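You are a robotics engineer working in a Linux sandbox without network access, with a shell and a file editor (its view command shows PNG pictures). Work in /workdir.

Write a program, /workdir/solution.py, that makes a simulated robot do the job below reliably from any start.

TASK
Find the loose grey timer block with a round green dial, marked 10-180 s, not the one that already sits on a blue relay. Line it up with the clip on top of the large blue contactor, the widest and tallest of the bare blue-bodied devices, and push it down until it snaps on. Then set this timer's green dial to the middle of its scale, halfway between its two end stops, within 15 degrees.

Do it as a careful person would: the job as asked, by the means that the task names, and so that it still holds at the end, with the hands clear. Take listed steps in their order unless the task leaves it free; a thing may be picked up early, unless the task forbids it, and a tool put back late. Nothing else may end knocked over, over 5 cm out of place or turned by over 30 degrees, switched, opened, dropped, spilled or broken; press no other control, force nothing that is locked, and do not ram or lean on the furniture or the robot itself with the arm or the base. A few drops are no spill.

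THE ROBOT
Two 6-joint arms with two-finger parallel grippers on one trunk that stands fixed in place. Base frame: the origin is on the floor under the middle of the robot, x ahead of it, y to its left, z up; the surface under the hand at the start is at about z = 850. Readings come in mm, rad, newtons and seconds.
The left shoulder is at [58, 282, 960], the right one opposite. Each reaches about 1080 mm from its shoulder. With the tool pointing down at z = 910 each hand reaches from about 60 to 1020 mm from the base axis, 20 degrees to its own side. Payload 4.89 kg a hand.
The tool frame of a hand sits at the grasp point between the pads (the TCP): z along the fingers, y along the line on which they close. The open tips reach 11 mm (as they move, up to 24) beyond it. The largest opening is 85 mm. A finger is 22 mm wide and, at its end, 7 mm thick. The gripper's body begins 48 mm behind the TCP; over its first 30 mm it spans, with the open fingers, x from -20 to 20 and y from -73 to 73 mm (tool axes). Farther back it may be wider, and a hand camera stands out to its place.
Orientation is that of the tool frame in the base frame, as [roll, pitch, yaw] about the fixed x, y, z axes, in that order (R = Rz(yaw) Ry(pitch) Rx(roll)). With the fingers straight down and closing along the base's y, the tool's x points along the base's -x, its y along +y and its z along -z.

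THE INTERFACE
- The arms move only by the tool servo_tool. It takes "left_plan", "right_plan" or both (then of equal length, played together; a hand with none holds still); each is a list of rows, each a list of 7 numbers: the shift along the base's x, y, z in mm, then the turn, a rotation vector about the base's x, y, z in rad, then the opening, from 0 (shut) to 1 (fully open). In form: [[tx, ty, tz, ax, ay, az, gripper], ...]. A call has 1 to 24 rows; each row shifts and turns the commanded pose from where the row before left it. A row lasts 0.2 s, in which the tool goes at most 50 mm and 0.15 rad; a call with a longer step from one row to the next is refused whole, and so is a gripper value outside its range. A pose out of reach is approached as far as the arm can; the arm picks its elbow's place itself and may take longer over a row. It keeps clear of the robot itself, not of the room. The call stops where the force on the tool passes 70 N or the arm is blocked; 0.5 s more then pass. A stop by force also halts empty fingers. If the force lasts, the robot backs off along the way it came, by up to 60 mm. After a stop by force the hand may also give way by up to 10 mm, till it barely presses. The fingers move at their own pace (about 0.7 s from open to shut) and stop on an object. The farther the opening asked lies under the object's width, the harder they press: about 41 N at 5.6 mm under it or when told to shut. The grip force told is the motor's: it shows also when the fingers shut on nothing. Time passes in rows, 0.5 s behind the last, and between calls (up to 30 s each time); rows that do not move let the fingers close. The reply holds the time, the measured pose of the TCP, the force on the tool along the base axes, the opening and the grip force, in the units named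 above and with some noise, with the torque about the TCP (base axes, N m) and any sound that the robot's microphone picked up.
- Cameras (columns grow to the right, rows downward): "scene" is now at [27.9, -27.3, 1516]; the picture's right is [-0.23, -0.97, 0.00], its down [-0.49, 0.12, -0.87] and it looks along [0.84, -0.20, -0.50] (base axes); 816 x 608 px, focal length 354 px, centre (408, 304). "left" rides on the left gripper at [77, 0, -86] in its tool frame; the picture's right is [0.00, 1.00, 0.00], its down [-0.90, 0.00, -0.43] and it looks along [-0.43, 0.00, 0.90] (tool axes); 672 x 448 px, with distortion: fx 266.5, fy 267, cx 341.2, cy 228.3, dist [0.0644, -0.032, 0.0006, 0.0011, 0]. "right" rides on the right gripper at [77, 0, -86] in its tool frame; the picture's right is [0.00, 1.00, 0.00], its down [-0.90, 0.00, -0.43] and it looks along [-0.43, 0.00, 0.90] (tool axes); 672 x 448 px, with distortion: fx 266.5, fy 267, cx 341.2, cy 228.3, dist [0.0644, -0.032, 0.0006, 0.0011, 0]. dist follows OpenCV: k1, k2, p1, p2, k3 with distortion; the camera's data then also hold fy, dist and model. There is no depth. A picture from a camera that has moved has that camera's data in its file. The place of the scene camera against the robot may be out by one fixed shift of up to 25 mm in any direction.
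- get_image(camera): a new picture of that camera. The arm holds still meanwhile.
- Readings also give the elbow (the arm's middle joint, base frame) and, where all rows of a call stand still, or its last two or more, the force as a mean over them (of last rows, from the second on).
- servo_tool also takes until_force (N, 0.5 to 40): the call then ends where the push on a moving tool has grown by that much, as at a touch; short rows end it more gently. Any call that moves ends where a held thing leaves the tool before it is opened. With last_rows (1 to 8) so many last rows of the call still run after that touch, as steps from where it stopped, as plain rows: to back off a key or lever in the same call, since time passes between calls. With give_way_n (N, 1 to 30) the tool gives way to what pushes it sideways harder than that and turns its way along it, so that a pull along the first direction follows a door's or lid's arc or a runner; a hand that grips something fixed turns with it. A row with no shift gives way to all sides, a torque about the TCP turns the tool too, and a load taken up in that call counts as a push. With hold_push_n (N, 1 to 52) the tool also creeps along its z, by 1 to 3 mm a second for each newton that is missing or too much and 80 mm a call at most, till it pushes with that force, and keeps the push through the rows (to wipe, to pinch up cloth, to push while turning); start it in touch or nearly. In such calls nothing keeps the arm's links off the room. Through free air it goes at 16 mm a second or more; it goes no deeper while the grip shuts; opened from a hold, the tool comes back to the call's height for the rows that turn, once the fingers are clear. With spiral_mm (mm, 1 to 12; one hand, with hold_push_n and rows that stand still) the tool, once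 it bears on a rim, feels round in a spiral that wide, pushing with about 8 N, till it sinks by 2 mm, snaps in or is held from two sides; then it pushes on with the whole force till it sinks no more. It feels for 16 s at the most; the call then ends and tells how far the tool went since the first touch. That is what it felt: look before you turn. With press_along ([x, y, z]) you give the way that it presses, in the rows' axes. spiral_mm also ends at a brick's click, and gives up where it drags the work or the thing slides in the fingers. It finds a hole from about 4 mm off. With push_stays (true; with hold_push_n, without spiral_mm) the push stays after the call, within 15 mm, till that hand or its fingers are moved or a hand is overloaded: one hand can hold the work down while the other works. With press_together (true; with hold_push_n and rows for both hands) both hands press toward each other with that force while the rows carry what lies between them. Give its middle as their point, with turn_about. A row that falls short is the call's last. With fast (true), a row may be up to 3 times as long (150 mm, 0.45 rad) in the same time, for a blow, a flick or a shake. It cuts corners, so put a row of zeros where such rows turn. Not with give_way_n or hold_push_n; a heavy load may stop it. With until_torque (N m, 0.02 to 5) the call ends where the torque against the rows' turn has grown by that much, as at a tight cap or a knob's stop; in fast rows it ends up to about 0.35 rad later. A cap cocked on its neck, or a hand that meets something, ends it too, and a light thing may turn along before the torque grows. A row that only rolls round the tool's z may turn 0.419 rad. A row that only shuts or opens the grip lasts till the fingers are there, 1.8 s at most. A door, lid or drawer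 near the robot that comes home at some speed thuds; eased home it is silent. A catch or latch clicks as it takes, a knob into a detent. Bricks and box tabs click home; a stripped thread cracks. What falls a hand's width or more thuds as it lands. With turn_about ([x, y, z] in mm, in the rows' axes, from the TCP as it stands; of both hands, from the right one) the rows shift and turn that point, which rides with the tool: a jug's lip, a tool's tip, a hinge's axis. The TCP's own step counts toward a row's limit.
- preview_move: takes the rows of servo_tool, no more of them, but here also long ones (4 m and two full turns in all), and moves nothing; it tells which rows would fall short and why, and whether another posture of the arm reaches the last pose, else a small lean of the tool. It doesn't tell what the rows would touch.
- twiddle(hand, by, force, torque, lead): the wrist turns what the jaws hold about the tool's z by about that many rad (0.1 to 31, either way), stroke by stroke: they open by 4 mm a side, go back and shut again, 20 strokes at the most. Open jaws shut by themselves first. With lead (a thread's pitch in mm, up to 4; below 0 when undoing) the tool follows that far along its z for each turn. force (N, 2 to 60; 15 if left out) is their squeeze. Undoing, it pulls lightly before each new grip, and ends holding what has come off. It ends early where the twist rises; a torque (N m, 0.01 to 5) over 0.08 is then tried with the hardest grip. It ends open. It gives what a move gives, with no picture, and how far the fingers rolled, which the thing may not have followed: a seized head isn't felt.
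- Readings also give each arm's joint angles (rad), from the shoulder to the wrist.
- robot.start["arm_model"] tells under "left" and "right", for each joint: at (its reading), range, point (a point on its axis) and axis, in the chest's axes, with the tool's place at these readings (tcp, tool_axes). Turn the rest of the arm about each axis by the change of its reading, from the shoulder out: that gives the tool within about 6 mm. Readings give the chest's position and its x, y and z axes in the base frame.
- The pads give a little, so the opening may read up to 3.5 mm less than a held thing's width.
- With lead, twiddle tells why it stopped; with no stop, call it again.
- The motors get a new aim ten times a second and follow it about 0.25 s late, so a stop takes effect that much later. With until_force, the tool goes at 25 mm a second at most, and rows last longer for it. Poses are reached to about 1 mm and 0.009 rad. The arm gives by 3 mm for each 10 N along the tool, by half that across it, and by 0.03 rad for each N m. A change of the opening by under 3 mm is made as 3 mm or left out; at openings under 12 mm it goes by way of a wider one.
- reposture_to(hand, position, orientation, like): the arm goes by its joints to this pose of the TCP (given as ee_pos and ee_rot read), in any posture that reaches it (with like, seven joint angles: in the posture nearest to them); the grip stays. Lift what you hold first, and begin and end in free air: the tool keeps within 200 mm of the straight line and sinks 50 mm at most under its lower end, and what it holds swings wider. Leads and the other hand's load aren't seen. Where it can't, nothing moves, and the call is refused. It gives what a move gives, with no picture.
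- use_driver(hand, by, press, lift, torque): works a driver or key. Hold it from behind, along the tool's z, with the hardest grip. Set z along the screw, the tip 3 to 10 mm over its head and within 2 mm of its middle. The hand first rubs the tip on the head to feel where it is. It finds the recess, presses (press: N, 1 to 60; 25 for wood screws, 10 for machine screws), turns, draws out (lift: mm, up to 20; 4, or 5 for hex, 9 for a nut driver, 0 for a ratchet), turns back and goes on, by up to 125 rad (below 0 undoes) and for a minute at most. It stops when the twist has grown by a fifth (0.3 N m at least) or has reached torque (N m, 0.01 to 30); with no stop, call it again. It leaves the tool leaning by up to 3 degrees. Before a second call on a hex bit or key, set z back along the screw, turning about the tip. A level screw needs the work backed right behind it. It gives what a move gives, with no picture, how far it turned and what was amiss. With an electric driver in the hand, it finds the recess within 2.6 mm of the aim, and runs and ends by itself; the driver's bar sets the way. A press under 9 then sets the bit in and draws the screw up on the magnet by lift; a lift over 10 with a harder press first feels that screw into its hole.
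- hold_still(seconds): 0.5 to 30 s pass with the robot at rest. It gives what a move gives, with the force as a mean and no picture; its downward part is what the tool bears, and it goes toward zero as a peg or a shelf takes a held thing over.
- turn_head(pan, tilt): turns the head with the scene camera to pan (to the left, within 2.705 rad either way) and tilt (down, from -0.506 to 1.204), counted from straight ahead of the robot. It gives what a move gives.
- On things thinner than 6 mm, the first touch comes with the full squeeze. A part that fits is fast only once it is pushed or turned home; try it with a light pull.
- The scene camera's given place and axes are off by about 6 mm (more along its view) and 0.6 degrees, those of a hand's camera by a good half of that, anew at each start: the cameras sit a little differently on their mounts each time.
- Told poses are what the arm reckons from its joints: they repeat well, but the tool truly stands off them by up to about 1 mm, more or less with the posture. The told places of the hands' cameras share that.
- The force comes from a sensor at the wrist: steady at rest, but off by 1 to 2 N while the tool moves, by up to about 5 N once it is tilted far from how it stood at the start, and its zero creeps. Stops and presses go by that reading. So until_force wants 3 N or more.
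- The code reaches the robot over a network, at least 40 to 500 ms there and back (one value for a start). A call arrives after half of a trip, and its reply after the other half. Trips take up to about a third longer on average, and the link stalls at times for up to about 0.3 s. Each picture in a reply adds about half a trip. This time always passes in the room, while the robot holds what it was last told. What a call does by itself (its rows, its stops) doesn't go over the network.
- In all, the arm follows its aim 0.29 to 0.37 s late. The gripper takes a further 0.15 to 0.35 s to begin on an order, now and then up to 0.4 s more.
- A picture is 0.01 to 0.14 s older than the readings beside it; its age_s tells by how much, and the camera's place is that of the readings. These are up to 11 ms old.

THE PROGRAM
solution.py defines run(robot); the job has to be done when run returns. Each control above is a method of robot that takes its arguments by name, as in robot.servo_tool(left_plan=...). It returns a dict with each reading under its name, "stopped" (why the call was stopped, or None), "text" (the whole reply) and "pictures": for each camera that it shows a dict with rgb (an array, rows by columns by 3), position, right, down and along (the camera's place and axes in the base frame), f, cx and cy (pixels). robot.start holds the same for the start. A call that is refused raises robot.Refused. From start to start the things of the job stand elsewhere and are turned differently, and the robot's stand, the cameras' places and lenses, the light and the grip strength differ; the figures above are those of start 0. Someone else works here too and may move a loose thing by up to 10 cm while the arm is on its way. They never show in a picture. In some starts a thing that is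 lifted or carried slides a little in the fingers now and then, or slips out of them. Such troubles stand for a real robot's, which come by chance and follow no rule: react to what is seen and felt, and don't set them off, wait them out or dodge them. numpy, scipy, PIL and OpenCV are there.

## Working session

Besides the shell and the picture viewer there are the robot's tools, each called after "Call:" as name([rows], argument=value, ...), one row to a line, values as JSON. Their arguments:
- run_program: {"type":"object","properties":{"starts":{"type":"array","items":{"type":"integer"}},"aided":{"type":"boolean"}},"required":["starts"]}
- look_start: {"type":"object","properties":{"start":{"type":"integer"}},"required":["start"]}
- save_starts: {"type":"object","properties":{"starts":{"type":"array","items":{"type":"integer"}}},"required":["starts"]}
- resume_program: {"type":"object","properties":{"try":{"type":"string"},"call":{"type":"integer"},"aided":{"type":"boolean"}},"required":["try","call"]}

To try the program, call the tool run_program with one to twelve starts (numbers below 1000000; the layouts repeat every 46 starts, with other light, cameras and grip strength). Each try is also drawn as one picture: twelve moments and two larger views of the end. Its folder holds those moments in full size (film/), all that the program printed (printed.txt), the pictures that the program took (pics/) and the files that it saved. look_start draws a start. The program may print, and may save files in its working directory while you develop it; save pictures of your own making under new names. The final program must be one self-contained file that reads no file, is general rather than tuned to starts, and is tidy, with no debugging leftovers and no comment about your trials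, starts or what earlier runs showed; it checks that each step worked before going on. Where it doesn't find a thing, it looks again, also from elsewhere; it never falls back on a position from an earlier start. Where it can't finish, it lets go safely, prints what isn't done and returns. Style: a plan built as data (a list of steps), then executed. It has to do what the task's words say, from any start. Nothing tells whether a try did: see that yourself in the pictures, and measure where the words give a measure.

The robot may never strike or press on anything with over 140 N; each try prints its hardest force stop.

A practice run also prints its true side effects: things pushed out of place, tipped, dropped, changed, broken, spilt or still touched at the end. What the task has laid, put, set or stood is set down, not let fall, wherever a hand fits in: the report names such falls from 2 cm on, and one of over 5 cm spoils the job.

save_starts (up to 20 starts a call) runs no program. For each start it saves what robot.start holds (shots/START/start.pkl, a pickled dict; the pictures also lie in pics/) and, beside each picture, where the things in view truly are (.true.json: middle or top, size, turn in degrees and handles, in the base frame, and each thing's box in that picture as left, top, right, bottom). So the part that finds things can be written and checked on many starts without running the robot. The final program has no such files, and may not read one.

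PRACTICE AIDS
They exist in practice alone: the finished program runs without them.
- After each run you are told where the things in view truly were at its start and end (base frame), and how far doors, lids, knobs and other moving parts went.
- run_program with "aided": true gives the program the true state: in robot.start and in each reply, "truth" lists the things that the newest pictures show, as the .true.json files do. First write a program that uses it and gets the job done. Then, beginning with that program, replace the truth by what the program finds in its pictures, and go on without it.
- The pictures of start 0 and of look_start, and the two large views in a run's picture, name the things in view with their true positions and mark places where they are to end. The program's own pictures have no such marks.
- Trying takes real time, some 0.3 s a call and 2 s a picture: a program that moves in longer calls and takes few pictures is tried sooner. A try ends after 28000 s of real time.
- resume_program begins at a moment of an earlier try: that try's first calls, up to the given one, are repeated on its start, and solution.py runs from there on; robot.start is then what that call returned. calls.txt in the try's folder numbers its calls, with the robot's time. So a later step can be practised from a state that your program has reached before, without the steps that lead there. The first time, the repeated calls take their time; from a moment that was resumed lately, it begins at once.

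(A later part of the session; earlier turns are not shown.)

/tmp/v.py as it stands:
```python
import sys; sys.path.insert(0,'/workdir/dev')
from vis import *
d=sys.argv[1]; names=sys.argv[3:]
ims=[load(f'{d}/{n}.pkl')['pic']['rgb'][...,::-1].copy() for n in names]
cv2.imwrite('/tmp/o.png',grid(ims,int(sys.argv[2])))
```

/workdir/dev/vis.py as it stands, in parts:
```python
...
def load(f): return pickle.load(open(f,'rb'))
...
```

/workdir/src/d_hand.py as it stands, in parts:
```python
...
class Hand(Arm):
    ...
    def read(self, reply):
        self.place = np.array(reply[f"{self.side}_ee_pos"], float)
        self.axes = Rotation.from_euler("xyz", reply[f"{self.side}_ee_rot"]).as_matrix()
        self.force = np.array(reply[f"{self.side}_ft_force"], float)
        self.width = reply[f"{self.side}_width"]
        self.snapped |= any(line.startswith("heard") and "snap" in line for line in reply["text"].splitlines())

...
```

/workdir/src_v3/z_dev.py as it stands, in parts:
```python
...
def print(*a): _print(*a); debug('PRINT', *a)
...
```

Call:
run_program(starts=[33,8,11,12,13,14,22,23], aided=true)

```text
start 33: the program ran to its end; ended at 353 s after 204 calls; force stops 0; side effects: none; picture: runs/025_start33/film.png
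truly, at the start (base frame, mm): large contactor middle [929.0, -65.0, 896.0], turned 14.0 degrees; 10-180 s delay dial middle [830.0, -120.0, 903.0], turned to -90.0 degrees (shut -135.0, open 135.0); level timer mode dial middle [749.0, 138.0, 915.0], turned to -0.0 degrees (shut -135.0, open 135.0); level timer range dial middle [762.0, 139.0, 915.0], turned to -0.0 degrees (shut -135.0, open 135.0); level timer time dial middle [775.0, 139.0, 917.0], turned to -0.0 degrees (shut -135.0, open 135.0); phase monitor middle [773.0, 113.0, 890.0], turned -90.0 degrees; time relay middle [773.0, 92.0, 890.0], turned -90.0 degrees; level timer middle [765.0, 136.0, 882.0], turned -88.0 degrees; time relay middle [774.0, 69.0, 890.0], turned -90.0 degrees; float switch middle [760.0, 193.0, 871.0], turned -112.0 degrees; float middle [755.0, 196.0, 865.0], slid to 5.0 (shut 0.0, open 8.0); float switch lead middle [794.0, 165.0, 899.0]; push-button contact block middle [748.0, 21.0, 863.0], turned -87.0 degrees; current dial middle [819.0, 50.0, 926.0], turned to 0.0 degrees (shut -135.0, open 135.0); starter stop button middle [819.0, 36.0, 922.0], slid to 4.0 (shut 0.0, open 4.0); starter start button middle [820.0, 20.0, 926.0], slid to 0.0 (shut 0.0, open 4.0)
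truly, at the end (base frame, mm): large contactor middle [943.0, 18.0, 896.0], turned 6.0 degrees; 10-180 s delay dial middle [943.0, 19.0, 993.0], turned to 0.3 degrees (shut -135.0, open 135.0); pneumatic timer middle [943.0, 19.0, 965.0], turned 6.0 degrees; timer release catch middle [945.0, -2.0, 959.0], turned to -0.0 degrees (shut 0.0, open 16.0); control relay middle [912.0, 118.0, 889.0], turned -89.0 degrees; latching relay middle [1013.0, 34.0, 861.0], turned -87.0 degrees; motor starter middle [819.0, 34.0, 887.0], turned -89.0 degrees; power relay middle [1025.0, -18.0, 863.0], turned -92.0 degrees; four-pole contactor middle [1021.0, 132.0, 896.0], turned -90.0 degrees; time relay range dial middle [786.0, 97.0, 931.0], turned to 0.0 degrees (shut -135.0, open 135.0); time relay time dial middle [778.0, 97.0, 931.0], turned to 0.0 degrees (shut -135.0, open 135.0); control relay middle [912.0, 171.0, 889.0], turned 91.0 degrees; solid-state relay middle [1056.0, 80.0, 861.0], turned -89.0 degrees; time relay middle [774.0, 69.0, 890.0], turned -90.0 degrees; dimmer module middle [1083.0, -11.0, 862.0], turned -94.0 degrees; four-pole contactor middle [1022.0, 186.0, 896.0], turned -88.0 degrees
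truly, parts that move: 10-180 s delay dial turns from -135 (shut) to 135 (open) degrees: -90 at the start, -90 to 0.3 on the way, 0.3 at the end; level timer mode dial turns from -135 (shut) to 135 (open) degrees: -0 at the start, -0 to -0 on the way, -0 at the end; level timer range dial turns from -135 (shut) to 135 (open) degrees: -0 at the start, -0 to -0 on the way, -0 at the end; level timer time dial turns from -135 (shut) to 135 (open) degrees: -0 at the start, -0 to -0 on the way, -0 at the end; float slides from 0 (shut) to 8 (open) mm: 5 at the start, 5 to 5 on the way, 5 at the end; current dial turns from -135 (shut) to 135 (open) degrees: 0 at the start, 0 to 0 on the way, 0 at the end; starter stop button slides from 0 (shut) to 4 (open) mm: 4 at the start, 4 to 4 on the way, 4 at the end; starter start button slides from 0 (shut) to 4 (open) mm: 0 at the start, 0 to 0 on the way, 0 at the end
Could not snap it onto the contactor: the clip is out of this grasp's reach.
Could not get clear: stopped in row 10 (left hand): the held thing left the tool; the commanded pose is now the measured one.
The timer is on the contactor and its dial is at mid-scale.

start 8: the program ran to its end; ended at 136 s after 85 calls; force stops 0; side effects: none; picture: runs/025_start8/film.png
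truly, at the start (base frame, mm): large contactor middle [855.0, 59.0, 896.0], turned 98.0 degrees; 10-180 s delay dial middle [830.0, -20.0, 903.0], turned to -90.0 degrees (shut -135.0, open 135.0); level timer mode dial middle [749.0, 238.0, 915.0], turned to -0.0 degrees (shut -135.0, open 135.0); level timer range dial middle [762.0, 239.0, 915.0], turned to -0.0 degrees (shut -135.0, open 135.0); level timer time dial middle [775.0, 239.0, 917.0], turned to -0.0 degrees (shut -135.0, open 135.0); contact block plunger middle [748.0, 383.0, 887.0], slid to -0.0 (shut 0.0, open 3.0); label flap middle [814.0, 357.0, 912.0], turned to -0.0 degrees (shut 0.0, open 100.0); float switch lead middle [794.0, 265.0, 899.0]; float switch middle [760.0, 293.0, 871.0], turned -112.0 degrees; contact block plunger middle [749.0, 436.0, 887.0], slid to -0.0 (shut 0.0, open 3.0); auxiliary contact block middle [748.0, 396.0, 869.0], turned -91.0 degrees; float middle [755.0, 296.0, 865.0], slid to 5.0 (shut 0.0, open 8.0); contact block catch middle [728.0, 397.0, 858.0], turned to -0.0 degrees (shut 0.0, open 16.0); level timer middle [765.0, 236.0, 882.0], turned -88.0 degrees; phase monitor middle [773.0, 213.0, 890.0], turned -90.0 degrees; auxiliary contact block middle [749.0, 449.0, 869.0], turned -90.0 degrees
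truly, at the end (base frame, mm): large contactor middle [906.0, 77.0, 896.0], turned 98.0 degrees; 10-180 s delay dial middle [904.0, 77.0, 993.0], turned to -2.9 degrees (shut -135.0, open 135.0); pneumatic timer middle [904.0, 77.0, 965.0], turned -82.0 degrees; timer release catch middle [883.0, 74.0, 959.0], turned to -0.0 degrees (shut 0.0, open 16.0); contact carrier middle [904.0, 77.0, 938.0], slid to -0.0 (shut 0.0, open 4.0); starter start button middle [820.0, 120.0, 926.0], slid to 0.0 (shut 0.0, open 4.0); motor starter middle [819.0, 134.0, 887.0], turned -89.0 degrees; contact carrier middle [914.0, 219.0, 924.0], slid to -0.0 (shut 0.0, open 4.0); time relay range dial middle [786.0, 197.0, 931.0], turned to 0.0 degrees (shut -135.0, open 135.0); time relay time dial middle [778.0, 197.0, 931.0], turned to 0.0 degrees (shut -135.0, open 135.0); control relay middle [912.0, 218.0, 889.0], turned -89.0 degrees; time relay middle [774.0, 169.0, 890.0], turned -90.0 degrees; power relay middle [1025.0, 82.0, 863.0], turned -92.0 degrees; latching relay middle [1013.0, 134.0, 861.0], turned -87.0 degrees; time relay middle [773.0, 192.0, 890.0], turned -90.0 degrees; contactor test plunger middle [1020.0, 238.0, 938.0], slid to -0.0 (shut 0.0, open 4.0)
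truly, parts that move: 10-180 s delay dial turns from -135 (shut) to 135 (open) degrees: -90 at the start, -90 to -2.8 on the way, -2.9 at the end; level timer mode dial turns from -135 (shut) to 135 (open) degrees: -0 at the start, -0 to -0 on the way, -0 at the end; level timer range dial turns from -135 (shut) to 135 (open) degrees: -0 at the start, -0 to -0 on the way, -0 at the end; level timer time dial turns from -135 (shut) to 135 (open) degrees: -0 at the start, -0 to -0 on the way, -0 at the end; contact block plunger slides from 0 (shut) to 3 (open) mm: -0 at the start, -0 to -0 on the way, -0 at the end; label flap turns from 0 (shut) to 100 (open) degrees: -0 at the start, -0 to -0 on the way, -0 at the end; float slides from 0 (shut) to 8 (open) mm: 5 at the start, 5 to 5 on the way, 5 at the end; contact block catch turns from 0 (shut) to 16 (open) degrees: -0 at the start, -0 to -0 on the way, -0 at the end
The timer is on the contactor and its dial is at mid-scale.

start 11: the program ran to its end; ended at 121 s after 82 calls; force stops 0; side effects: none; picture: runs/025_start11/film.png
truly, at the start (base frame, mm): large contactor middle [874.0, -64.0, 896.0], turned 47.0 degrees; 10-180 s delay dial middle [780.0, -70.0, 903.0], turned to -90.0 degrees (shut -135.0, open 135.0); level timer mode dial middle [699.0, 188.0, 915.0], turned to -0.0 degrees (shut -135.0, open 135.0); level timer range dial middle [712.0, 189.0, 915.0], turned to -0.0 degrees (shut -135.0, open 135.0); level timer time dial middle [725.0, 189.0, 917.0], turned to -0.0 degrees (shut -135.0, open 135.0); time relay middle [723.0, 142.0, 890.0], turned -90.0 degrees; time relay middle [724.0, 119.0, 890.0], turned -90.0 degrees; phase monitor middle [723.0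, 163.0, 890.0], turned -90.0 degrees; level timer middle [715.0, 186.0, 882.0], turned -88.0 degrees; current dial middle [769.0, 100.0, 926.0], turned to 0.0 degrees (shut -135.0, open 135.0); push-button contact block middle [698.0, 71.0, 863.0], turned -87.0 degrees; starter stop button middle [769.0, 86.0, 922.0], slid to 4.0 (shut 0.0, open 4.0); starter start button middle [770.0, 70.0, 926.0], slid to 0.0 (shut 0.0, open 4.0); float switch lead middle [744.0, 215.0, 899.0]; float switch middle [710.0, 243.0, 871.0], turned -112.0 degrees; float middle [705.0, 246.0, 865.0], slid to 5.0 (shut 0.0, open 8.0)
truly, at the end (base frame, mm): large contactor middle [855.0, -146.0, 896.0], turned 47.0 degrees; 10-180 s delay dial middle [854.0, -145.0, 993.0], turned to 0.0 degrees (shut -135.0, open 135.0); pneumatic timer middle [854.0, -145.0, 965.0], turned -133.0 degrees; timer release catch middle [839.0, -131.0, 959.0], turned to -0.0 degrees (shut 0.0, open 16.0); terminal screwdriver middle [765.0, -215.0, 865.0], turned -2.0 degrees; starter start button middle [770.0, 70.0, 926.0], slid to 0.0 (shut 0.0, open 4.0); green box middle [760.0, -350.0, 888.0], turned -90.0 degrees; contactor tester probe lid middle [991.0, -392.0, 999.0], turned to -0.0 degrees (shut 0.0, open 130.0); starter stop button middle [769.0, 86.0, 922.0], slid to 4.0 (shut 0.0, open 4.0); power relay middle [975.0, 32.0, 863.0], turned -92.0 degrees; current dial middle [769.0, 100.0, 926.0], turned to 0.0 degrees (shut -135.0, open 135.0); motor starter middle [769.0, 84.0, 887.0], turned -89.0 degrees; latching relay middle [963.0, 84.0, 861.0], turned -87.0 degrees; dimmer module middle [1033.0, 39.0, 862.0], turned -94.0 degrees; push-button contact block middle [698.0, 71.0, 863.0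], turned -87.0 degrees; time relay middle [724.0, 119.0, 890.0], turned -90.0 degrees
truly, parts that move: 10-180 s delay dial turns from -135 (shut) to 135 (open) degrees: -90 at the start, -90 to 0 on the way, 0 at the end; level timer mode dial turns from -135 (shut) to 135 (open) degrees: -0 at the start, -0 to -0 on the way, -0 at the end; level timer range dial turns from -135 (shut) to 135 (open) degrees: -0 at the start, -0 to -0 on the way, -0 at the end; level timer time dial turns from -135 (shut) to 135 (open) degrees: -0 at the start, -0 to -0 on the way, -0 at the end; current dial turns from -135 (shut) to 135 (open) degrees: 0 at the start, 0 to 0 on the way, 0 at the end; starter stop button slides from 0 (shut) to 4 (open) mm: 4 at the start, 4 to 4 on the way, 4 at the end; starter start button slides from 0 (shut) to 4 (open) mm: 0 at the start, 0 to 0 on the way, 0 at the end; float slides from 0 (shut) to 8 (open) mm: 5 at the start, 5 to 5 on the way, 5 at the end
The timer is on the contactor and its dial is at mid-scale.

start 12: the program ran to its end; ended at 168 s after 106 calls; force stops 0; side effects: none; picture: runs/025_start12/film.png
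truly, at the start (base frame, mm): large contactor middle [879.0, 29.0, 896.0], turned -11.0 degrees; 10-180 s delay dial middle [780.0, -20.0, 903.0], turned to -90.0 degrees (shut -135.0, open 135.0); level timer mode dial middle [699.0, 239.0, 915.0], turned to -0.0 degrees (shut -135.0, open 135.0); level timer range dial middle [712.0, 239.0, 915.0], turned to -0.0 degrees (shut -135.0, open 135.0); label flap middle [763.0, 357.0, 912.0], turned to -0.0 degrees (shut 0.0, open 100.0); level timer time dial middle [725.0, 240.0, 917.0], turned to -0.0 degrees (shut -135.0, open 135.0); contact block plunger middle [698.0, 383.0, 887.0], slid to -0.0 (shut 0.0, open 3.0); float switch lead middle [744.0, 265.0, 899.0]; float switch middle [710.0, 293.0, 871.0], turned -112.0 degrees; auxiliary contact block middle [698.0, 396.0, 869.0], turned -91.0 degrees; contact block plunger middle [699.0, 436.0, 887.0], slid to -0.0 (shut 0.0, open 3.0); float middle [705.0, 296.0, 865.0], slid to 5.0 (shut 0.0, open 8.0); level timer middle [715.0, 236.0, 882.0], turned -88.0 degrees; contact block catch middle [678.0, 397.0, 858.0], turned to -0.0 degrees (shut 0.0, open 16.0); bell transformer middle [773.0, 302.0, 881.0], turned -90.0 degrees; front carton flap middle [828.0, 398.0, 931.0], turned to 128.0 degrees (shut 0.0, open 128.0)
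truly, at the end (base frame, mm): large contactor middle [802.0, 55.0, 896.0], turned -7.0 degrees; 10-180 s delay dial middle [802.0, 56.0, 993.0], turned to -0.5 degrees (shut -135.0, open 135.0); pneumatic timer middle [802.0, 56.0, 965.0], turned 173.0 degrees; timer release catch middle [804.0, 77.0, 959.0], turned to -0.0 degrees (shut 0.0, open 16.0); current dial middle [769.0, 150.0, 926.0], turned to 0.0 degrees (shut -135.0, open 135.0); motor starter middle [769.0, 134.0, 887.0], turned -89.0 degrees; time relay middle [724.0, 169.0, 890.0], turned -90.0 degrees; contact carrier middle [864.0, 219.0, 924.0], slid to -0.0 (shut 0.0, open 4.0); time relay middle [723.0, 192.0, 890.0], turned -90.0 degrees; push-button contact block middle [698.0, 121.0, 863.0], turned -87.0 degrees; control relay middle [862.0, 219.0, 889.0], turned -89.0 degrees; phase monitor middle [723.0, 213.0, 890.0], turned -90.0 degrees; power relay middle [975.0, 82.0, 863.0], turned -92.0 degrees; latching relay middle [963.0, 134.0, 861.0], turned -87.0 degrees; contact carrier middle [860.0, 272.0, 924.0], slid to -0.0 (shut 0.0, open 4.0); float switch lead middle [744.0, 265.0, 899.0]
truly, parts that move: 10-180 s delay dial turns from -135 (shut) to 135 (open) degrees: -90 at the start, -90 to -0.5 on the way, -0.5 at the end; level timer mode dial turns from -135 (shut) to 135 (open) degrees: -0 at the start, -0 to -0 on the way, -0 at the end; level timer range dial turns from -135 (shut) to 135 (open) degrees: -0 at the start, -0 to -0 on the way, -0 at the end; label flap turns from 0 (shut) to 100 (open) degrees: -0 at the start, -0 to -0 on the way, -0 at the end; level timer time dial turns from -135 (shut) to 135 (open) degrees: -0 at the start, -0 to -0 on the way,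 -0 at the end; contact block plunger slides from 0 (shut) to 3 (open) mm: -0 at the start, -0 to -0 on the way, -0 at the end; float slides from 0 (shut) to 8 (open) mm: 5 at the start, 5 to 5 on the way, 5 at the end; contact block catch turns from 0 (shut) to 16 (open) degrees: -0 at the start, -0 to -0 on the way, -0 at the end
The timer is on the contactor and its dial is at mid-scale.

start 13: the program ran to its end; ended at 123 s after 82 calls; force stops 0; side effects: none; picture: runs/025_start13/film.png
truly, at the start (base frame, mm): large contactor middle [1023.0, -82.0, 896.0], turned 89.0 degrees; 10-180 s delay dial middle [830.0, -70.0, 903.0], turned to -90.0 degrees (shut -135.0, open 135.0); level timer mode dial middle [749.0, 188.0, 915.0], turned to -0.0 degrees (shut -135.0, open 135.0); level timer range dial middle [762.0, 189.0, 915.0], turned to -0.0 degrees (shut -135.0, open 135.0); level timer time dial middle [775.0, 189.0, 917.0], turned to -0.0 degrees (shut -135.0, open 135.0); phase monitor middle [773.0, 163.0, 890.0], turned -90.0 degrees; time relay middle [773.0, 142.0, 890.0], turned -90.0 degrees; time relay middle [774.0, 119.0, 890.0], turned -90.0 degrees; level timer middle [765.0, 186.0, 882.0], turned -88.0 degrees; float switch lead middle [794.0, 215.0, 899.0]; float switch middle [760.0, 243.0, 871.0], turned -112.0 degrees; float middle [755.0, 246.0, 865.0], slid to 5.0 (shut 0.0, open 8.0); push-button contact block middle [748.0, 71.0, 863.0], turned -87.0 degrees; starter stop button middle [819.0, 86.0, 922.0], slid to 4.0 (shut 0.0, open 4.0); starter start button middle [820.0, 70.0, 926.0], slid to 0.0 (shut 0.0, open 4.0); label flap middle [813.0, 307.0, 912.0], turned to -0.0 degrees (shut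 0.0, open 100.0)
truly, at the end (base frame, mm): large contactor middle [934.0, -115.0, 896.0], turned 87.0 degrees; 10-180 s delay dial middle [932.0, -115.0, 993.0], turned to -2.2 degrees (shut -135.0, open 135.0); pneumatic timer middle [932.0, -115.0, 965.0], turned -93.0 degrees; timer release catch middle [911.0, -114.0, 959.0], turned to -0.0 degrees (shut 0.0, open 16.0); terminal screwdriver middle [815.0, -215.0, 865.0], turned -2.0 degrees; starter start button middle [820.0, 70.0, 926.0], slid to 0.0 (shut 0.0, open 4.0); power relay middle [1025.0, 32.0, 863.0], turned -92.0 degrees; starter stop button middle [819.0, 86.0, 922.0], slid to 4.0 (shut 0.0, open 4.0); latching relay middle [1013.0, 84.0, 861.0], turned -87.0 degrees; motor starter middle [819.0, 84.0, 887.0], turned -89.0 degrees; dimmer module middle [1083.0, 39.0, 862.0], turned -94.0 degrees; contactor tester probe lid middle [1041.0, -392.0, 999.0], turned to -0.0 degrees (shut 0.0, open 130.0); contact carrier middle [914.0, 169.0, 924.0], slid to -0.0 (shut 0.0, open 4.0); green box middle [810.0, -350.0, 888.0], turned -90.0 degrees; push-button contact block middle [748.0, 71.0, 863.0], turned -87.0 degrees; time relay middle [774.0, 119.0, 890.0], turned -90.0 degrees
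truly, parts that move: 10-180 s delay dial turns from -135 (shut) to 135 (open) degrees: -90 at the start, -90 to -2.2 on the way, -2.2 at the end; level timer mode dial turns from -135 (shut) to 135 (open) degrees: -0 at the start, -0 to -0 on the way, -0 at the end; level timer range dial turns from -135 (shut) to 135 (open) degrees: -0 at the start, -0 to -0 on the way, -0 at the end; level timer time dial turns from -135 (shut) to 135 (open) degrees: -0 at the start, -0 to -0 on the way, -0 at the end; float slides from 0 (shut) to 8 (open) mm: 5 at the start, 5 to 5 on the way, 5 at the end; starter stop button slides from 0 (shut) to 4 (open) mm: 4 at the start, 4 to 4 on the way, 4 at the end; starter start button slides from 0 (shut) to 4 (open) mm: 0 at the start, 0 to 0 on the way, 0 at the end; label flap turns from 0 (shut) to 100 (open) degrees: -0 at the start, -0 to -0 on the way, -0 at the end
The timer is on the contactor and its dial is at mid-scale.

start 14: the program ran to its end; ended at 141 s after 85 calls; force stops 0; side effects: none; picture: runs/025_start14/film.png
truly, at the start (base frame, mm): large contactor middle [935.0, -32.0, 896.0], turned 89.0 degrees; 10-180 s delay dial middle [830.0, -120.0, 903.0], turned to -90.0 degrees (shut -135.0, open 135.0); level timer mode dial middle [749.0, 138.0, 915.0], turned to -0.0 degrees (shut -135.0, open 135.0); level timer range dial middle [762.0, 139.0, 915.0], turned to -0.0 degrees (shut -135.0, open 135.0); level timer time dial middle [775.0, 139.0, 917.0], turned to -0.0 degrees (shut -135.0, open 135.0); phase monitor middle [773.0, 113.0, 890.0], turned -90.0 degrees; level timer middle [765.0, 136.0, 882.0], turned -88.0 degrees; time relay middle [773.0, 92.0, 890.0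], turned -90.0 degrees; float switch lead middle [794.0, 165.0, 899.0]; float switch middle [760.0, 193.0, 871.0], turned -112.0 degrees; time relay middle [774.0, 69.0, 890.0], turned -90.0 degrees; float middle [755.0, 196.0, 865.0], slid to 5.0 (shut 0.0, open 8.0); current dial middle [819.0, 50.0, 926.0], turned to 0.0 degrees (shut -135.0, open 135.0); starter stop button middle [819.0, 36.0, 922.0], slid to 4.0 (shut 0.0, open 4.0); push-button contact block middle [748.0, 21.0, 863.0], turned -87.0 degrees; label flap middle [813.0, 257.0, 912.0], turned to -0.0 degrees (shut 0.0, open 100.0)
truly, at the end (base frame, mm): large contactor middle [936.0, -31.0, 896.0], turned 87.0 degrees; 10-180 s delay dial middle [935.0, -31.0, 993.0], turned to -1.3 degrees (shut -135.0, open 135.0); pneumatic timer middle [935.0, -31.0, 965.0], turned -93.0 degrees; timer release catch middle [914.0, -30.0, 959.0], turned to -0.0 degrees (shut 0.0, open 16.0); contact carrier middle [935.0, -31.0, 938.0], slid to -0.0 (shut 0.0, open 4.0); starter start button middle [820.0, 20.0, 926.0], slid to 0.0 (shut 0.0, open 4.0); starter stop button middle [819.0, 36.0, 922.0], slid to 4.0 (shut 0.0, open 4.0); current dial middle [819.0, 50.0, 926.0], turned to 0.0 degrees (shut -135.0, open 135.0); contact carrier middle [914.0, 119.0, 924.0], slid to -0.0 (shut 0.0, open 4.0); power relay middle [1025.0, -18.0, 863.0], turned -92.0 degrees; motor starter middle [819.0, 34.0, 887.0], turned -89.0 degrees; latching relay middle [1013.0, 34.0, 861.0], turned -87.0 degrees; control relay middle [912.0, 118.0, 889.0], turned -89.0 degrees; contactor test plunger middle [1020.0, 138.0, 938.0], slid to -0.0 (shut 0.0, open 4.0); time relay range dial middle [786.0, 97.0, 931.0], turned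 to 0.0 degrees (shut -135.0, open 135.0); contact carrier middle [910.0, 171.0, 924.0], slid to -0.0 (shut 0.0, open 4.0)
truly, parts that move: 10-180 s delay dial turns from -135 (shut) to 135 (open) degrees: -90 at the start, -90 to -1.3 on the way, -1.3 at the end; level timer mode dial turns from -135 (shut) to 135 (open) degrees: -0 at the start, -0 to -0 on the way, -0 at the end; level timer range dial turns from -135 (shut) to 135 (open) degrees: -0 at the start, -0 to -0 on the way, -0 at the end; level timer time dial turns from -135 (shut) to 135 (open) degrees: -0 at the start, -0 to -0 on the way, -0 at the end; float slides from 0 (shut) to 8 (open) mm: 5 at the start, 5 to 5 on the way, 5 at the end; current dial turns from -135 (shut) to 135 (open) degrees: 0 at the start, 0 to 0 on the way, 0 at the end; starter stop button slides from 0 (shut) to 4 (open) mm: 4 at the start, 4 to 4 on the way, 4 at the end; label flap turns from 0 (shut) to 100 (open) degrees: -0 at the start, -0 to -0 on the way, -0 at the end
The timer is on the contactor and its dial is at mid-scale.

start 22: the program ran to its end; ended at 583 s after 279 calls; force stops 0; side effects: air timer tipped; picture: runs/025_start22/film.png
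truly, at the start (base frame, mm): large contactor middle [963.0, -7.0, 896.0], turned -31.0 degrees; 10-180 s delay dial middle [830.0, -20.0, 903.0], turned to -90.0 degrees (shut -135.0, open 135.0); level timer mode dial middle [749.0, 239.0, 915.0], turned to -0.0 degrees (shut -135.0, open 135.0); level timer range dial middle [762.0, 239.0, 915.0], turned to -0.0 degrees (shut -135.0, open 135.0); level timer time dial middle [775.0, 240.0, 917.0], turned to -0.0 degrees (shut -135.0, open 135.0); time relay middle [774.0, 169.0, 890.0], turned -90.0 degrees; time relay middle [773.0, 192.0, 890.0], turned -90.0 degrees; phase monitor middle [773.0, 213.0, 890.0], turned -90.0 degrees; push-button contact block middle [748.0, 121.0, 863.0], turned -87.0 degrees; level timer middle [765.0, 236.0, 882.0], turned -88.0 degrees; current dial middle [819.0, 150.0, 926.0], turned to 0.0 degrees (shut -135.0, open 135.0); starter start button middle [820.0, 120.0, 926.0], slid to 0.0 (shut 0.0, open 4.0); starter stop button middle [819.0, 136.0, 922.0], slid to 4.0 (shut 0.0, open 4.0); float switch lead middle [794.0, 265.0, 899.0]; float switch middle [760.0, 293.0, 871.0], turned -112.0 degrees; float middle [755.0, 296.0, 865.0], slid to 5.0 (shut 0.0, open 8.0)
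truly, at the end (base frame, mm): large contactor middle [963.0, -7.0, 896.0], turned -31.0 degrees; 10-180 s delay dial middle [913.0, -164.0, 888.0], turned to -90.0 degrees (shut -135.0, open 135.0); contact carrier middle [964.0, -6.0, 938.0], slid to -0.0 (shut 0.0, open 4.0); terminal screwdriver middle [815.0, -165.0, 865.0], turned -3.0 degrees; pneumatic timer middle [930.0, -184.0, 877.0], turned -140.0 degrees; timer release catch middle [928.0, -182.0, 855.0], turned to -0.0 degrees (shut 0.0, open 16.0); motor starter middle [819.0, 134.0, 887.0], turned -89.0 degrees; push-button contact block middle [748.0, 121.0, 863.0], turned -87.0 degrees; green box middle [810.0, -300.0, 888.0], turned -90.0 degrees; time relay middle [774.0, 169.0, 890.0], turned -90.0 degrees; power relay middle [1025.0, 82.0, 863.0], turned -92.0 degrees; time relay middle [773.0, 192.0, 890.0], turned -90.0 degrees; latching relay middle [1013.0, 134.0, 861.0], turned -87.0 degrees; phase monitor middle [773.0, 213.0, 890.0], turned -90.0 degrees; contactor tester probe lid middle [1041.0, -342.0, 999.0], turned to -0.0 degrees (shut 0.0, open 130.0); control relay middle [912.0, 219.0, 889.0], turned -89.0 degrees
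truly, parts that move: 10-180 s delay dial turns from -135 (shut) to 135 (open) degrees: -90 at the start, -90 to -90 on the way, -90 at the end; level timer mode dial turns from -135 (shut) to 135 (open) degrees: -0 at the start, -0 to -0 on the way, -0 at the end; level timer range dial turns from -135 (shut) to 135 (open) degrees: -0 at the start, -0 to -0 on the way, -0 at the end; level timer time dial turns from -135 (shut) to 135 (open) degrees: -0 at the start, -0 to -0 on the way, -0 at the end; current dial turns from -135 (shut) to 135 (open) degrees: 0 at the start, 0 to 0 on the way, 0 at the end; starter start button slides from 0 (shut) to 4 (open) mm: 0 at the start, 0 to 0 on the way, 0 at the end; starter stop button slides from 0 (shut) to 4 (open) mm: 4 at the start, 4 to 4 on the way, 4 at the end; float slides from 0 (shut) to 8 (open) mm: 5 at the start, 5 to 5 on the way, 5 at the end
Could not pick up the timer: stopped in row 5 (left hand): the held thing left the tool; the commanded pose is now the measured one.
Could not pick up the timer: stopped in row 12 (left hand): the held thing left the tool; the commanded pose is now the measured one.
Could not stand the timer up if it has fallen: the timer does not show from close by.
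Could not stand the timer up if it has fallen: the timer does not show from close by.
Could not stand the timer up if it has fallen: the timer does not show from close by.
Could not stand the timer up if it has fallen: the timer does not show from close by.
Could not stand the timer up if it has fallen: the timer does not show from close by.
Could not stand the timer up if it has fallen: the timer does not show from close by.
Could not stand the timer up if it has fallen: the timer does not show from close by.
Not done: stand the timer up if it has fallen; measure both from close by; bring them within one arm's reach; pick up the timer; snap it onto the contactor; set the dial to mid-scale; take the hands away.

start 23: the program ran to its end; ended at 131 s after 85 calls; force stops 0; side effects: none; picture: runs/025_start23/film.png
truly, at the start (base frame, mm): large contactor middle [918.0, 95.0, 896.0], turned 81.0 degrees; 10-180 s delay dial middle [830.0, -20.0, 903.0], turned to -90.0 degrees (shut -135.0, open 135.0); level timer mode dial middle [749.0, 239.0, 915.0], turned to -0.0 degrees (shut -135.0, open 135.0); level timer range dial middle [762.0, 239.0, 915.0], turned to -0.0 degrees (shut -135.0, open 135.0); level timer time dial middle [775.0, 240.0, 917.0], turned to -0.0 degrees (shut -135.0, open 135.0); phase monitor middle [773.0, 213.0, 890.0], turned -90.0 degrees; time relay middle [773.0, 192.0, 890.0], turned -90.0 degrees; level timer middle [765.0, 236.0, 882.0], turned -88.0 degrees; time relay middle [774.0, 169.0, 890.0], turned -90.0 degrees; float switch middle [760.0, 293.0, 871.0], turned -112.0 degrees; push-button contact block middle [748.0, 121.0, 863.0], turned -87.0 degrees; float middle [755.0, 296.0,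 865.0], slid to 5.0 (shut 0.0, open 8.0); float switch lead middle [794.0, 265.0, 899.0]; current dial middle [819.0, 150.0, 926.0], turned to 0.0 degrees (shut -135.0, open 135.0); starter stop button middle [819.0, 136.0, 922.0], slid to 4.0 (shut 0.0, open 4.0); starter start button middle [820.0, 120.0, 926.0], slid to 0.0 (shut 0.0, open 4.0)
truly, at the end (base frame, mm): large contactor middle [969.0, 26.0, 896.0], turned 82.0 degrees; 10-180 s delay dial middle [967.0, 27.0, 993.0], turned to -1.1 degrees (shut -135.0, open 135.0); pneumatic timer middle [967.0, 27.0, 965.0], turned -98.0 degrees; timer release catch middle [947.0, 30.0, 959.0], turned to -0.0 degrees (shut 0.0, open 16.0); contact carrier middle [967.0, 27.0, 938.0], slid to -0.0 (shut 0.0, open 4.0); power relay middle [1025.0, 82.0, 863.0], turned -92.0 degrees; starter start button middle [820.0, 120.0, 926.0], slid to 0.0 (shut 0.0, open 4.0); starter stop button middle [819.0, 136.0, 922.0], slid to 4.0 (shut 0.0, open 4.0); latching relay middle [1013.0, 134.0, 861.0], turned -87.0 degrees; current dial middle [819.0, 150.0, 926.0], turned to 0.0 degrees (shut -135.0, open 135.0); dimmer module middle [1083.0, 89.0, 862.0], turned -94.0 degrees; contact carrier middle [914.0, 219.0, 924.0], slid to -0.0 (shut 0.0, open 4.0); motor starter middle [819.0, 134.0, 887.0], turned -89.0 degrees; contactor test plunger middle [1020.0, 238.0, 938.0], slid to -0.0 (shut 0.0, open 4.0); time relay range dial middle [787.0, 174.0, 931.0], turned to 0.0 degrees (shut -135.0, open 135.0); control relay middle [912.0, 219.0, 889.0], turned -89.0 degrees
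truly, parts that move: 10-180 s delay dial turns from -135 (shut) to 135 (open) degrees: -90 at the start, -90 to -1.1 on the way, -1.1 at the end; level timer mode dial turns from -135 (shut) to 135 (open) degrees: -0 at the start, -0 to -0 on the way, -0 at the end; level timer range dial turns from -135 (shut) to 135 (open) degrees: -0 at the start, -0 to -0 on the way, -0 at the end; level timer time dial turns from -135 (shut) to 135 (open) degrees: -0 at the start, -0 to -0 on the way, -0 at the end; float slides from 0 (shut) to 8 (open) mm: 5 at the start, 5 to 5 on the way, 5 at the end; current dial turns from -135 (shut) to 135 (open) degrees: 0 at the start, 0 to 0 on the way, 0 at the end; starter stop button slides from 0 (shut) to 4 (open) mm: 4 at the start, 4 to 4 on the way, 4 at the end; starter start button slides from 0 (shut) to 4 (open) mm: 0 at the start, 0 to 0 on the way, 0 at the end
The timer is on the contactor and its dial is at mid-scale.
```

```bash
cd /workdir && cat > dev/slips.py <<'EOF'
import re,glob,sys
for d in sorted(glob.glob('/workdir/runs/0*')):
    if d[14:17]<sys.argv[1] or d[14:17] in('016','017','018'): continue
    try: L=open(d+'/log.txt').read().split('\n')
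    except: continue
    o=[];plan=''
    for i,l in enumerate(L):
        b=l.split('] ',1)[-1]
        if b.startswith(' plan'): plan=b.split()[1:5]
        if b.startswith(' took') and plan and plan[0]=='seat': o.append(f"{plan[1][0]}{plan[3]}w{b.split()[1][:2]}")
        if b.startswith('fallen grip'): o.append('tip')
        if 'left the tool' in b and b.startswith('STOP'): o.append('SLIP'+re.search(r'\[(.*)\]',b)[1].split()[-1])
    if o: print(d[14:],' '.join(o))
EOF
python3 dev/slips.py 005; sed 's/  */ /g' runs/025_start22/log.txt | cut -c1-170 | sed -n '8,50p'
```

```text
013_start2 r25w42
014_start0 r35w49
[50s c33] plan seat left tilt 35 270>329
[65s c39] truth pneum [830, -20, 875] y-90 t0 large [963, -7, 896] y-31 t0 dial -90
[76s c47] truth pneum [830, -20, 875] y-90 t0 large [963, -7, 896] y-31 t0 dial -90 catch -0
[88s c55] calib left 0.17 [ 3.6 -0.4 2.8] [ 0.2 -0.4 0.1] 850.41
[88s c55] plan seat left tilt 35 270>329
[88s c55] done bring them within one arm's reach
[94s c59] see timer [830.2 -19.9 850.4] y-89.8 off 0.4
[102s c62] took 50.10 [-27.3 -0.6 44.7]
[103s c63] STOP stopped in row 5 (left hand): the held thing left the tool; the commanded pose is now the [829.6 -16.5 949.5]
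[103s c63] PRINT Could not pick up the timer: stopped in row 5 (left hand): the held thing left the tool; the commanded pose is now the measured one.
[116s c70] truth pneum [830, -40, 875] y-74 t0 large [963, -7, 896] y-31 t0 dial -90 catch -0
[118s c72] done find the timer and the contactor
[131s c75] see timer [830. -40.2 849.9] y105.6 off 0.8
[131s c75] done stand the timer up if it has fallen
[135s c79] see timer [830. -40.4 849.9] y105.6 off 0.2
[140s c83] see contactor [964.1 -6.4 849.9] y-30.8 off 1.3
[140s c83] done measure both from close by
[140s c83] plan seat left tilt 35 286>329
[146s c85] done bring them within one arm's reach
[152s c88] see timer [830.5 -39.5 850.4] y-74.3 off 1.1
[159s c91] took 50.10 [-25.9 -0.9 45.6]
[162s c92] STOP stopped in row 12 (left hand): the held thing left the tool; the commanded pose is now the [ 828.2 -34.9 1018.4]
[162s c92] PRINT Could not pick up the timer: stopped in row 12 (left hand): the held thing left the tool; the commanded pose is now the measured one.
[175s c99] truth pneum [930, -184, 877] y-140 t67 large [963, -7, 896] y-31 t0 dial -90 catch -0
[176s c101] truth large [963, -7, 896] y-31 t0 dial -90
[198s c107] truth pneum [930, -184, 877] y-140 t67 large [963, -7, 896] y-31 t0 dial -90 catch -0
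[212s c111] truth large [963, -7, 896] y-31 t0 dial -90
[214s c113] done find the timer and the contactor
[222s c116] truth pneum [930, -184, 877] y-140 t67 large [963, -7, 896] y-31 t0 dial -90 catch -0
[222s c116] see timer NONE
[228s c120] see timer NONE
[228s c120] PRINT Could not stand the timer up if it has fallen: the timer does not show from close by.
[236s c127] truth large [963, -7, 896] y-31 t0 dial -90
[258s c133] truth pneum [930, -184, 877] y-140 t67 large [963, -7, 896] y-31 t0 dial -90 catch -0
[272s c137] truth large [963, -7, 896] y-31 t0 dial -90
[274s c139] done find the timer and the contactor
[282s c142] truth pneum [930, -184, 877] y-140 t67 large [963, -7, 896] y-31 t0 dial -90 catch -0
[282s c142] see timer NONE
[288s c146] see timer NONE
[288s c146] PRINT Could not stand the timer up if it has fallen: the timer does not show from close by.
[297s c153] truth large [963, -7, 896] y-31 t0 dial -90
[316s c159] truth pneum [930, -184, 877] y-140 t67 large [963, -7, 896] y-31 t0 dial -90 catch -0
[330s c163] truth large [963, -7, 896] y-31 t0 dial -90Traceback (most recent call last):
  File "/workdir/dev/slips.py", line 12, in <module>
    if 'left the tool' in b and b.startswith('STOP'): o.append('SLIP'+re.search(r'\[(.*)\]',b)[1].split()[-1])
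                                                                      ~~~~~~~~~~~~~~~~~~~~~~~~^^^
TypeError: 'NoneType' object is not subscriptable
```

```bash
cd /workdir && sed -i "s/o.append('SLIP'+re.search(r'\\\\\[(.\*)\\\\\]',b)\[1\].split()\[-1\])/o.append('SLIP'+b.rstrip(']').split()[-1]+'r'+b.split('row ')[1].split()[0])/" dev/slips.py && python3 dev/slips.py 005; sed 's/  */ /g' runs/025_start33/log.txt | cut -c1-170 | grep -v "done\|see " | sed -n '1,40p'
```

```text
013_start2 r25w42
014_start0 r35w49
014_start15 l50w42 SLIPoner5
015_start20 r25w42 SLIP986.9r11
015_start43 r35w42
015_start5 r50w42
019_start15 l50w42
019_start20 r35w42
019_start44 r35w49
020_start16 r25w50
020_start19 r55w42
020_start25 r35w49
020_start3 r35w42
020_start43 r50w42
020_start6 l15w42 l15w42 SLIP1006.2r12 tip SLIP974.3r10 tip tip l15w42 SLIP1006.4r8
020_start7 r45w42
021_start10 r35w42
021_start18 r25w49
021_start21 l45w49 SLIP977.5r8 tip tip
021_start28 l25w42 l25w42
021_start45 l15w42
021_start49 r35w42
021_start6 l25w42
025_start11 r25w42
025_start12 l25w50
025_start13 r25w42
025_start14 r25w42
025_start22 l35w50 SLIP949.5r5 l35w50 SLIP1018.4r12
025_start23 r50w42
025_start33 l45w42 SLIP998.9r10 tip tip l45w42
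025_start8 r35w42
[9s c4] truth pneum [830, -120, 875] y-90 t0 large [929, -65, 896] y14 t0 dial -90 catch -0
[11s c6] truth large [929, -65, 896] y14 t0 dial -90
[19s c9] truth pneum [830, -120, 875] y-90 t0 large [932, -8, 896] y12 t0 dial -90 catch -0
[25s c13] truth large [932, 15, 896] y12 t0 dial -90
[31s c17] truth pneum [830, -120, 875] y-90 t0 large [932, 15, 896] y12 t0 dial -90 catch -0
[44s c25] calib right 0.11 [-2. -0.1 -5.3] [-0.1 0.1 0. ] 850.79
[53s c33] plan timer right tilt 15 360>280
[66s c40] took 42.50 [-7.4 1.9 31.3]
[75s c46] truth pneum [830, -118, 875] y-170 t0 large [932, 15, 896] y12 t0 dial -90 catch -0
[75s c46] plan seat left tilt 45 280>282
[89s c52] truth large [932, 15, 896] y12 t0 dial -90
[100s c60] truth pneum [830, -118, 875] y-170 t0 large [932, 15, 896] y12 t0 dial -90 catch -0
[113s c68] calib left 0.09 [-0.1 2.8 -3.7] [ 0.1 -0. 0.4] 850.34
[113s c68] plan seat left tilt 45 280>282
[126s c75] took 42.80 [-17.9 0.5 25.8]
[132s c78] truth pneum [917, 92, 965] y-168 t48 large [946, 27, 896] y-2 t0 dial -90 catch -0
[132s c78] held cost 16.67 5 1.16 -1.31
[132s c78] PRINT Could not snap it onto the contactor: the clip is out of this grasp's reach.
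[139s c81] STOP stopped in row 10 (left hand): the held thing left the tool; the commanded pose is now the [ 829.2 -113.1 998.9]
[139s c81] heard: thud
[139s c81] PRINT Could not get clear: stopped in row 10 (left hand): the held thing left the tool; the commanded pose is now the measured one.
[147s c85] truth pneum [835, -107, 877] y-170 t67 large [943, 18, 896] y7 t0 dial -90 catch -0
[148s c87] truth large [943, 18, 896] y7 t0 dial -90
[160s c90] truth pneum [835, -107, 877] y-170 t67 large [943, 18, 896] y7 t0 dial -90 catch -0
[165s c94] fallen [True, False, False] [ 836.1 -121.4 850.8] 100.00 ('right', array([100., 5.]), array([ 830. , -122.5, 878.2]), array([335., 5.]))
[185s c102] fallen grip 43.20
[204s c113] truth pneum [836, -125, 877] y63 t67 large [943, 18, 896] y7 t0 dial -90 catch -0
[209s c117] fallen [True, False, False] [ 823. -116.7 850.8] 331.15 ('right', array([331.1, -15. ]), array([ 830. , -122.5, 892. ]), array([360., 58.]))
[221s c122] fallen grip 42.80
[236s c132] truth pneum [833, -122, 875] y91 t0 large [943, 18, 896] y7 t0 dial -90 catch -0
[245s c140] truth large [943, 18, 896] y7 t0 dial -90
[245s c140] plan timer right tilt 15 361>276
[250s c144] truth pneum [833, -122, 875] y91 t0 large [943, 18, 896] y7 t0 dial -90 catch -0
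[258s c147] took 42.50 [-6.9 -0.2 31.8]
[267s c153] truth pneum [833, -123, 875] y6 t0 large [943, 18, 896] y7 t0 dial -90 catch -0
[267s c153] plan seat left tilt 45 276>277
[286s c161] took 42.80 [-20.3 -0.1 26.8]
[292s c164] truth pneum [931, 107, 993] y7 t0 large [943, 18, 896] y7 t0 dial -90 catch -0
[292s c164] held cost 0.16 5 -0.70 0.11
[292s c164] held [-21. 0.6 26.1] 89.76 [930.7 106.4 969.6] y7.1 tilt 45.5>45.5
```

```bash
cd /workdir && python3 /tmp/v.py runs/025_start33 2 p078 p164; sed -n '74,82p' runs/025_start33/calls.txt; ls runs/025_start33/film; python3 - <<'EOF'
import pickle
D=pickle.load(open('/workdir/runs/025_start33/p078.pkl','rb'))
print(D['last']['text'][:700])
EOF
```

```text
74 124.3 s servo_tool
75 126.5 s servo_tool
76 129.7 s servo_tool
77 132.4 s servo_tool
78 132.5 s get_image
79 134.9 s servo_tool
80 135.8 s servo_tool
81 138.6 s servo_tool
82 139.8 s servo_tool
00_0s.png
01_24s.png
02_48s.png
03_71s.png
04_92s.png
05_112s.png
06_144s.png
07_177s.png
08_215s.png
09_251s.png
10_312s.png
11_353s.png
t: 132.4
left_ee_pos: [913.5, 106.3, 998.4]
left_ee_rot: [-3.138, -0.78, -1.37]
left_ft_force: [-2.0, -0.9, -0.1]
left_ft_torque: [0.15, -0.19, 0.26]
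left_width: 42.8
left_finger_force: 43.2
left_joint angles: [0.016, 0.918, 0.0, 0.829, 1.962, 0.815, 1.874]
left_elbow: [396.9, 408.0, 1218.0]
right_ee_pos: [469.6, -399.3, 1149.9]
right_ee_rot: [3.138, 0.002, -1.395]
right_ft_force: [0.4, -0.7, 0.1]
right_ft_torque: [0.09, 0.04, 0.0]
right_width: 54.4
right_finger_force: 0.0
right_joint angles: [-0.283, -0.244, 0.0, 1.765, 1.517, 1.571, -2.03]
right_elbow: [-37.0, -384.9, 1372.1]
left joints allow a turn about the tool's z of: [4.887, -1.047]
chest position: [0.1, -0.1, 959.8]
chest axes: [[1.
```

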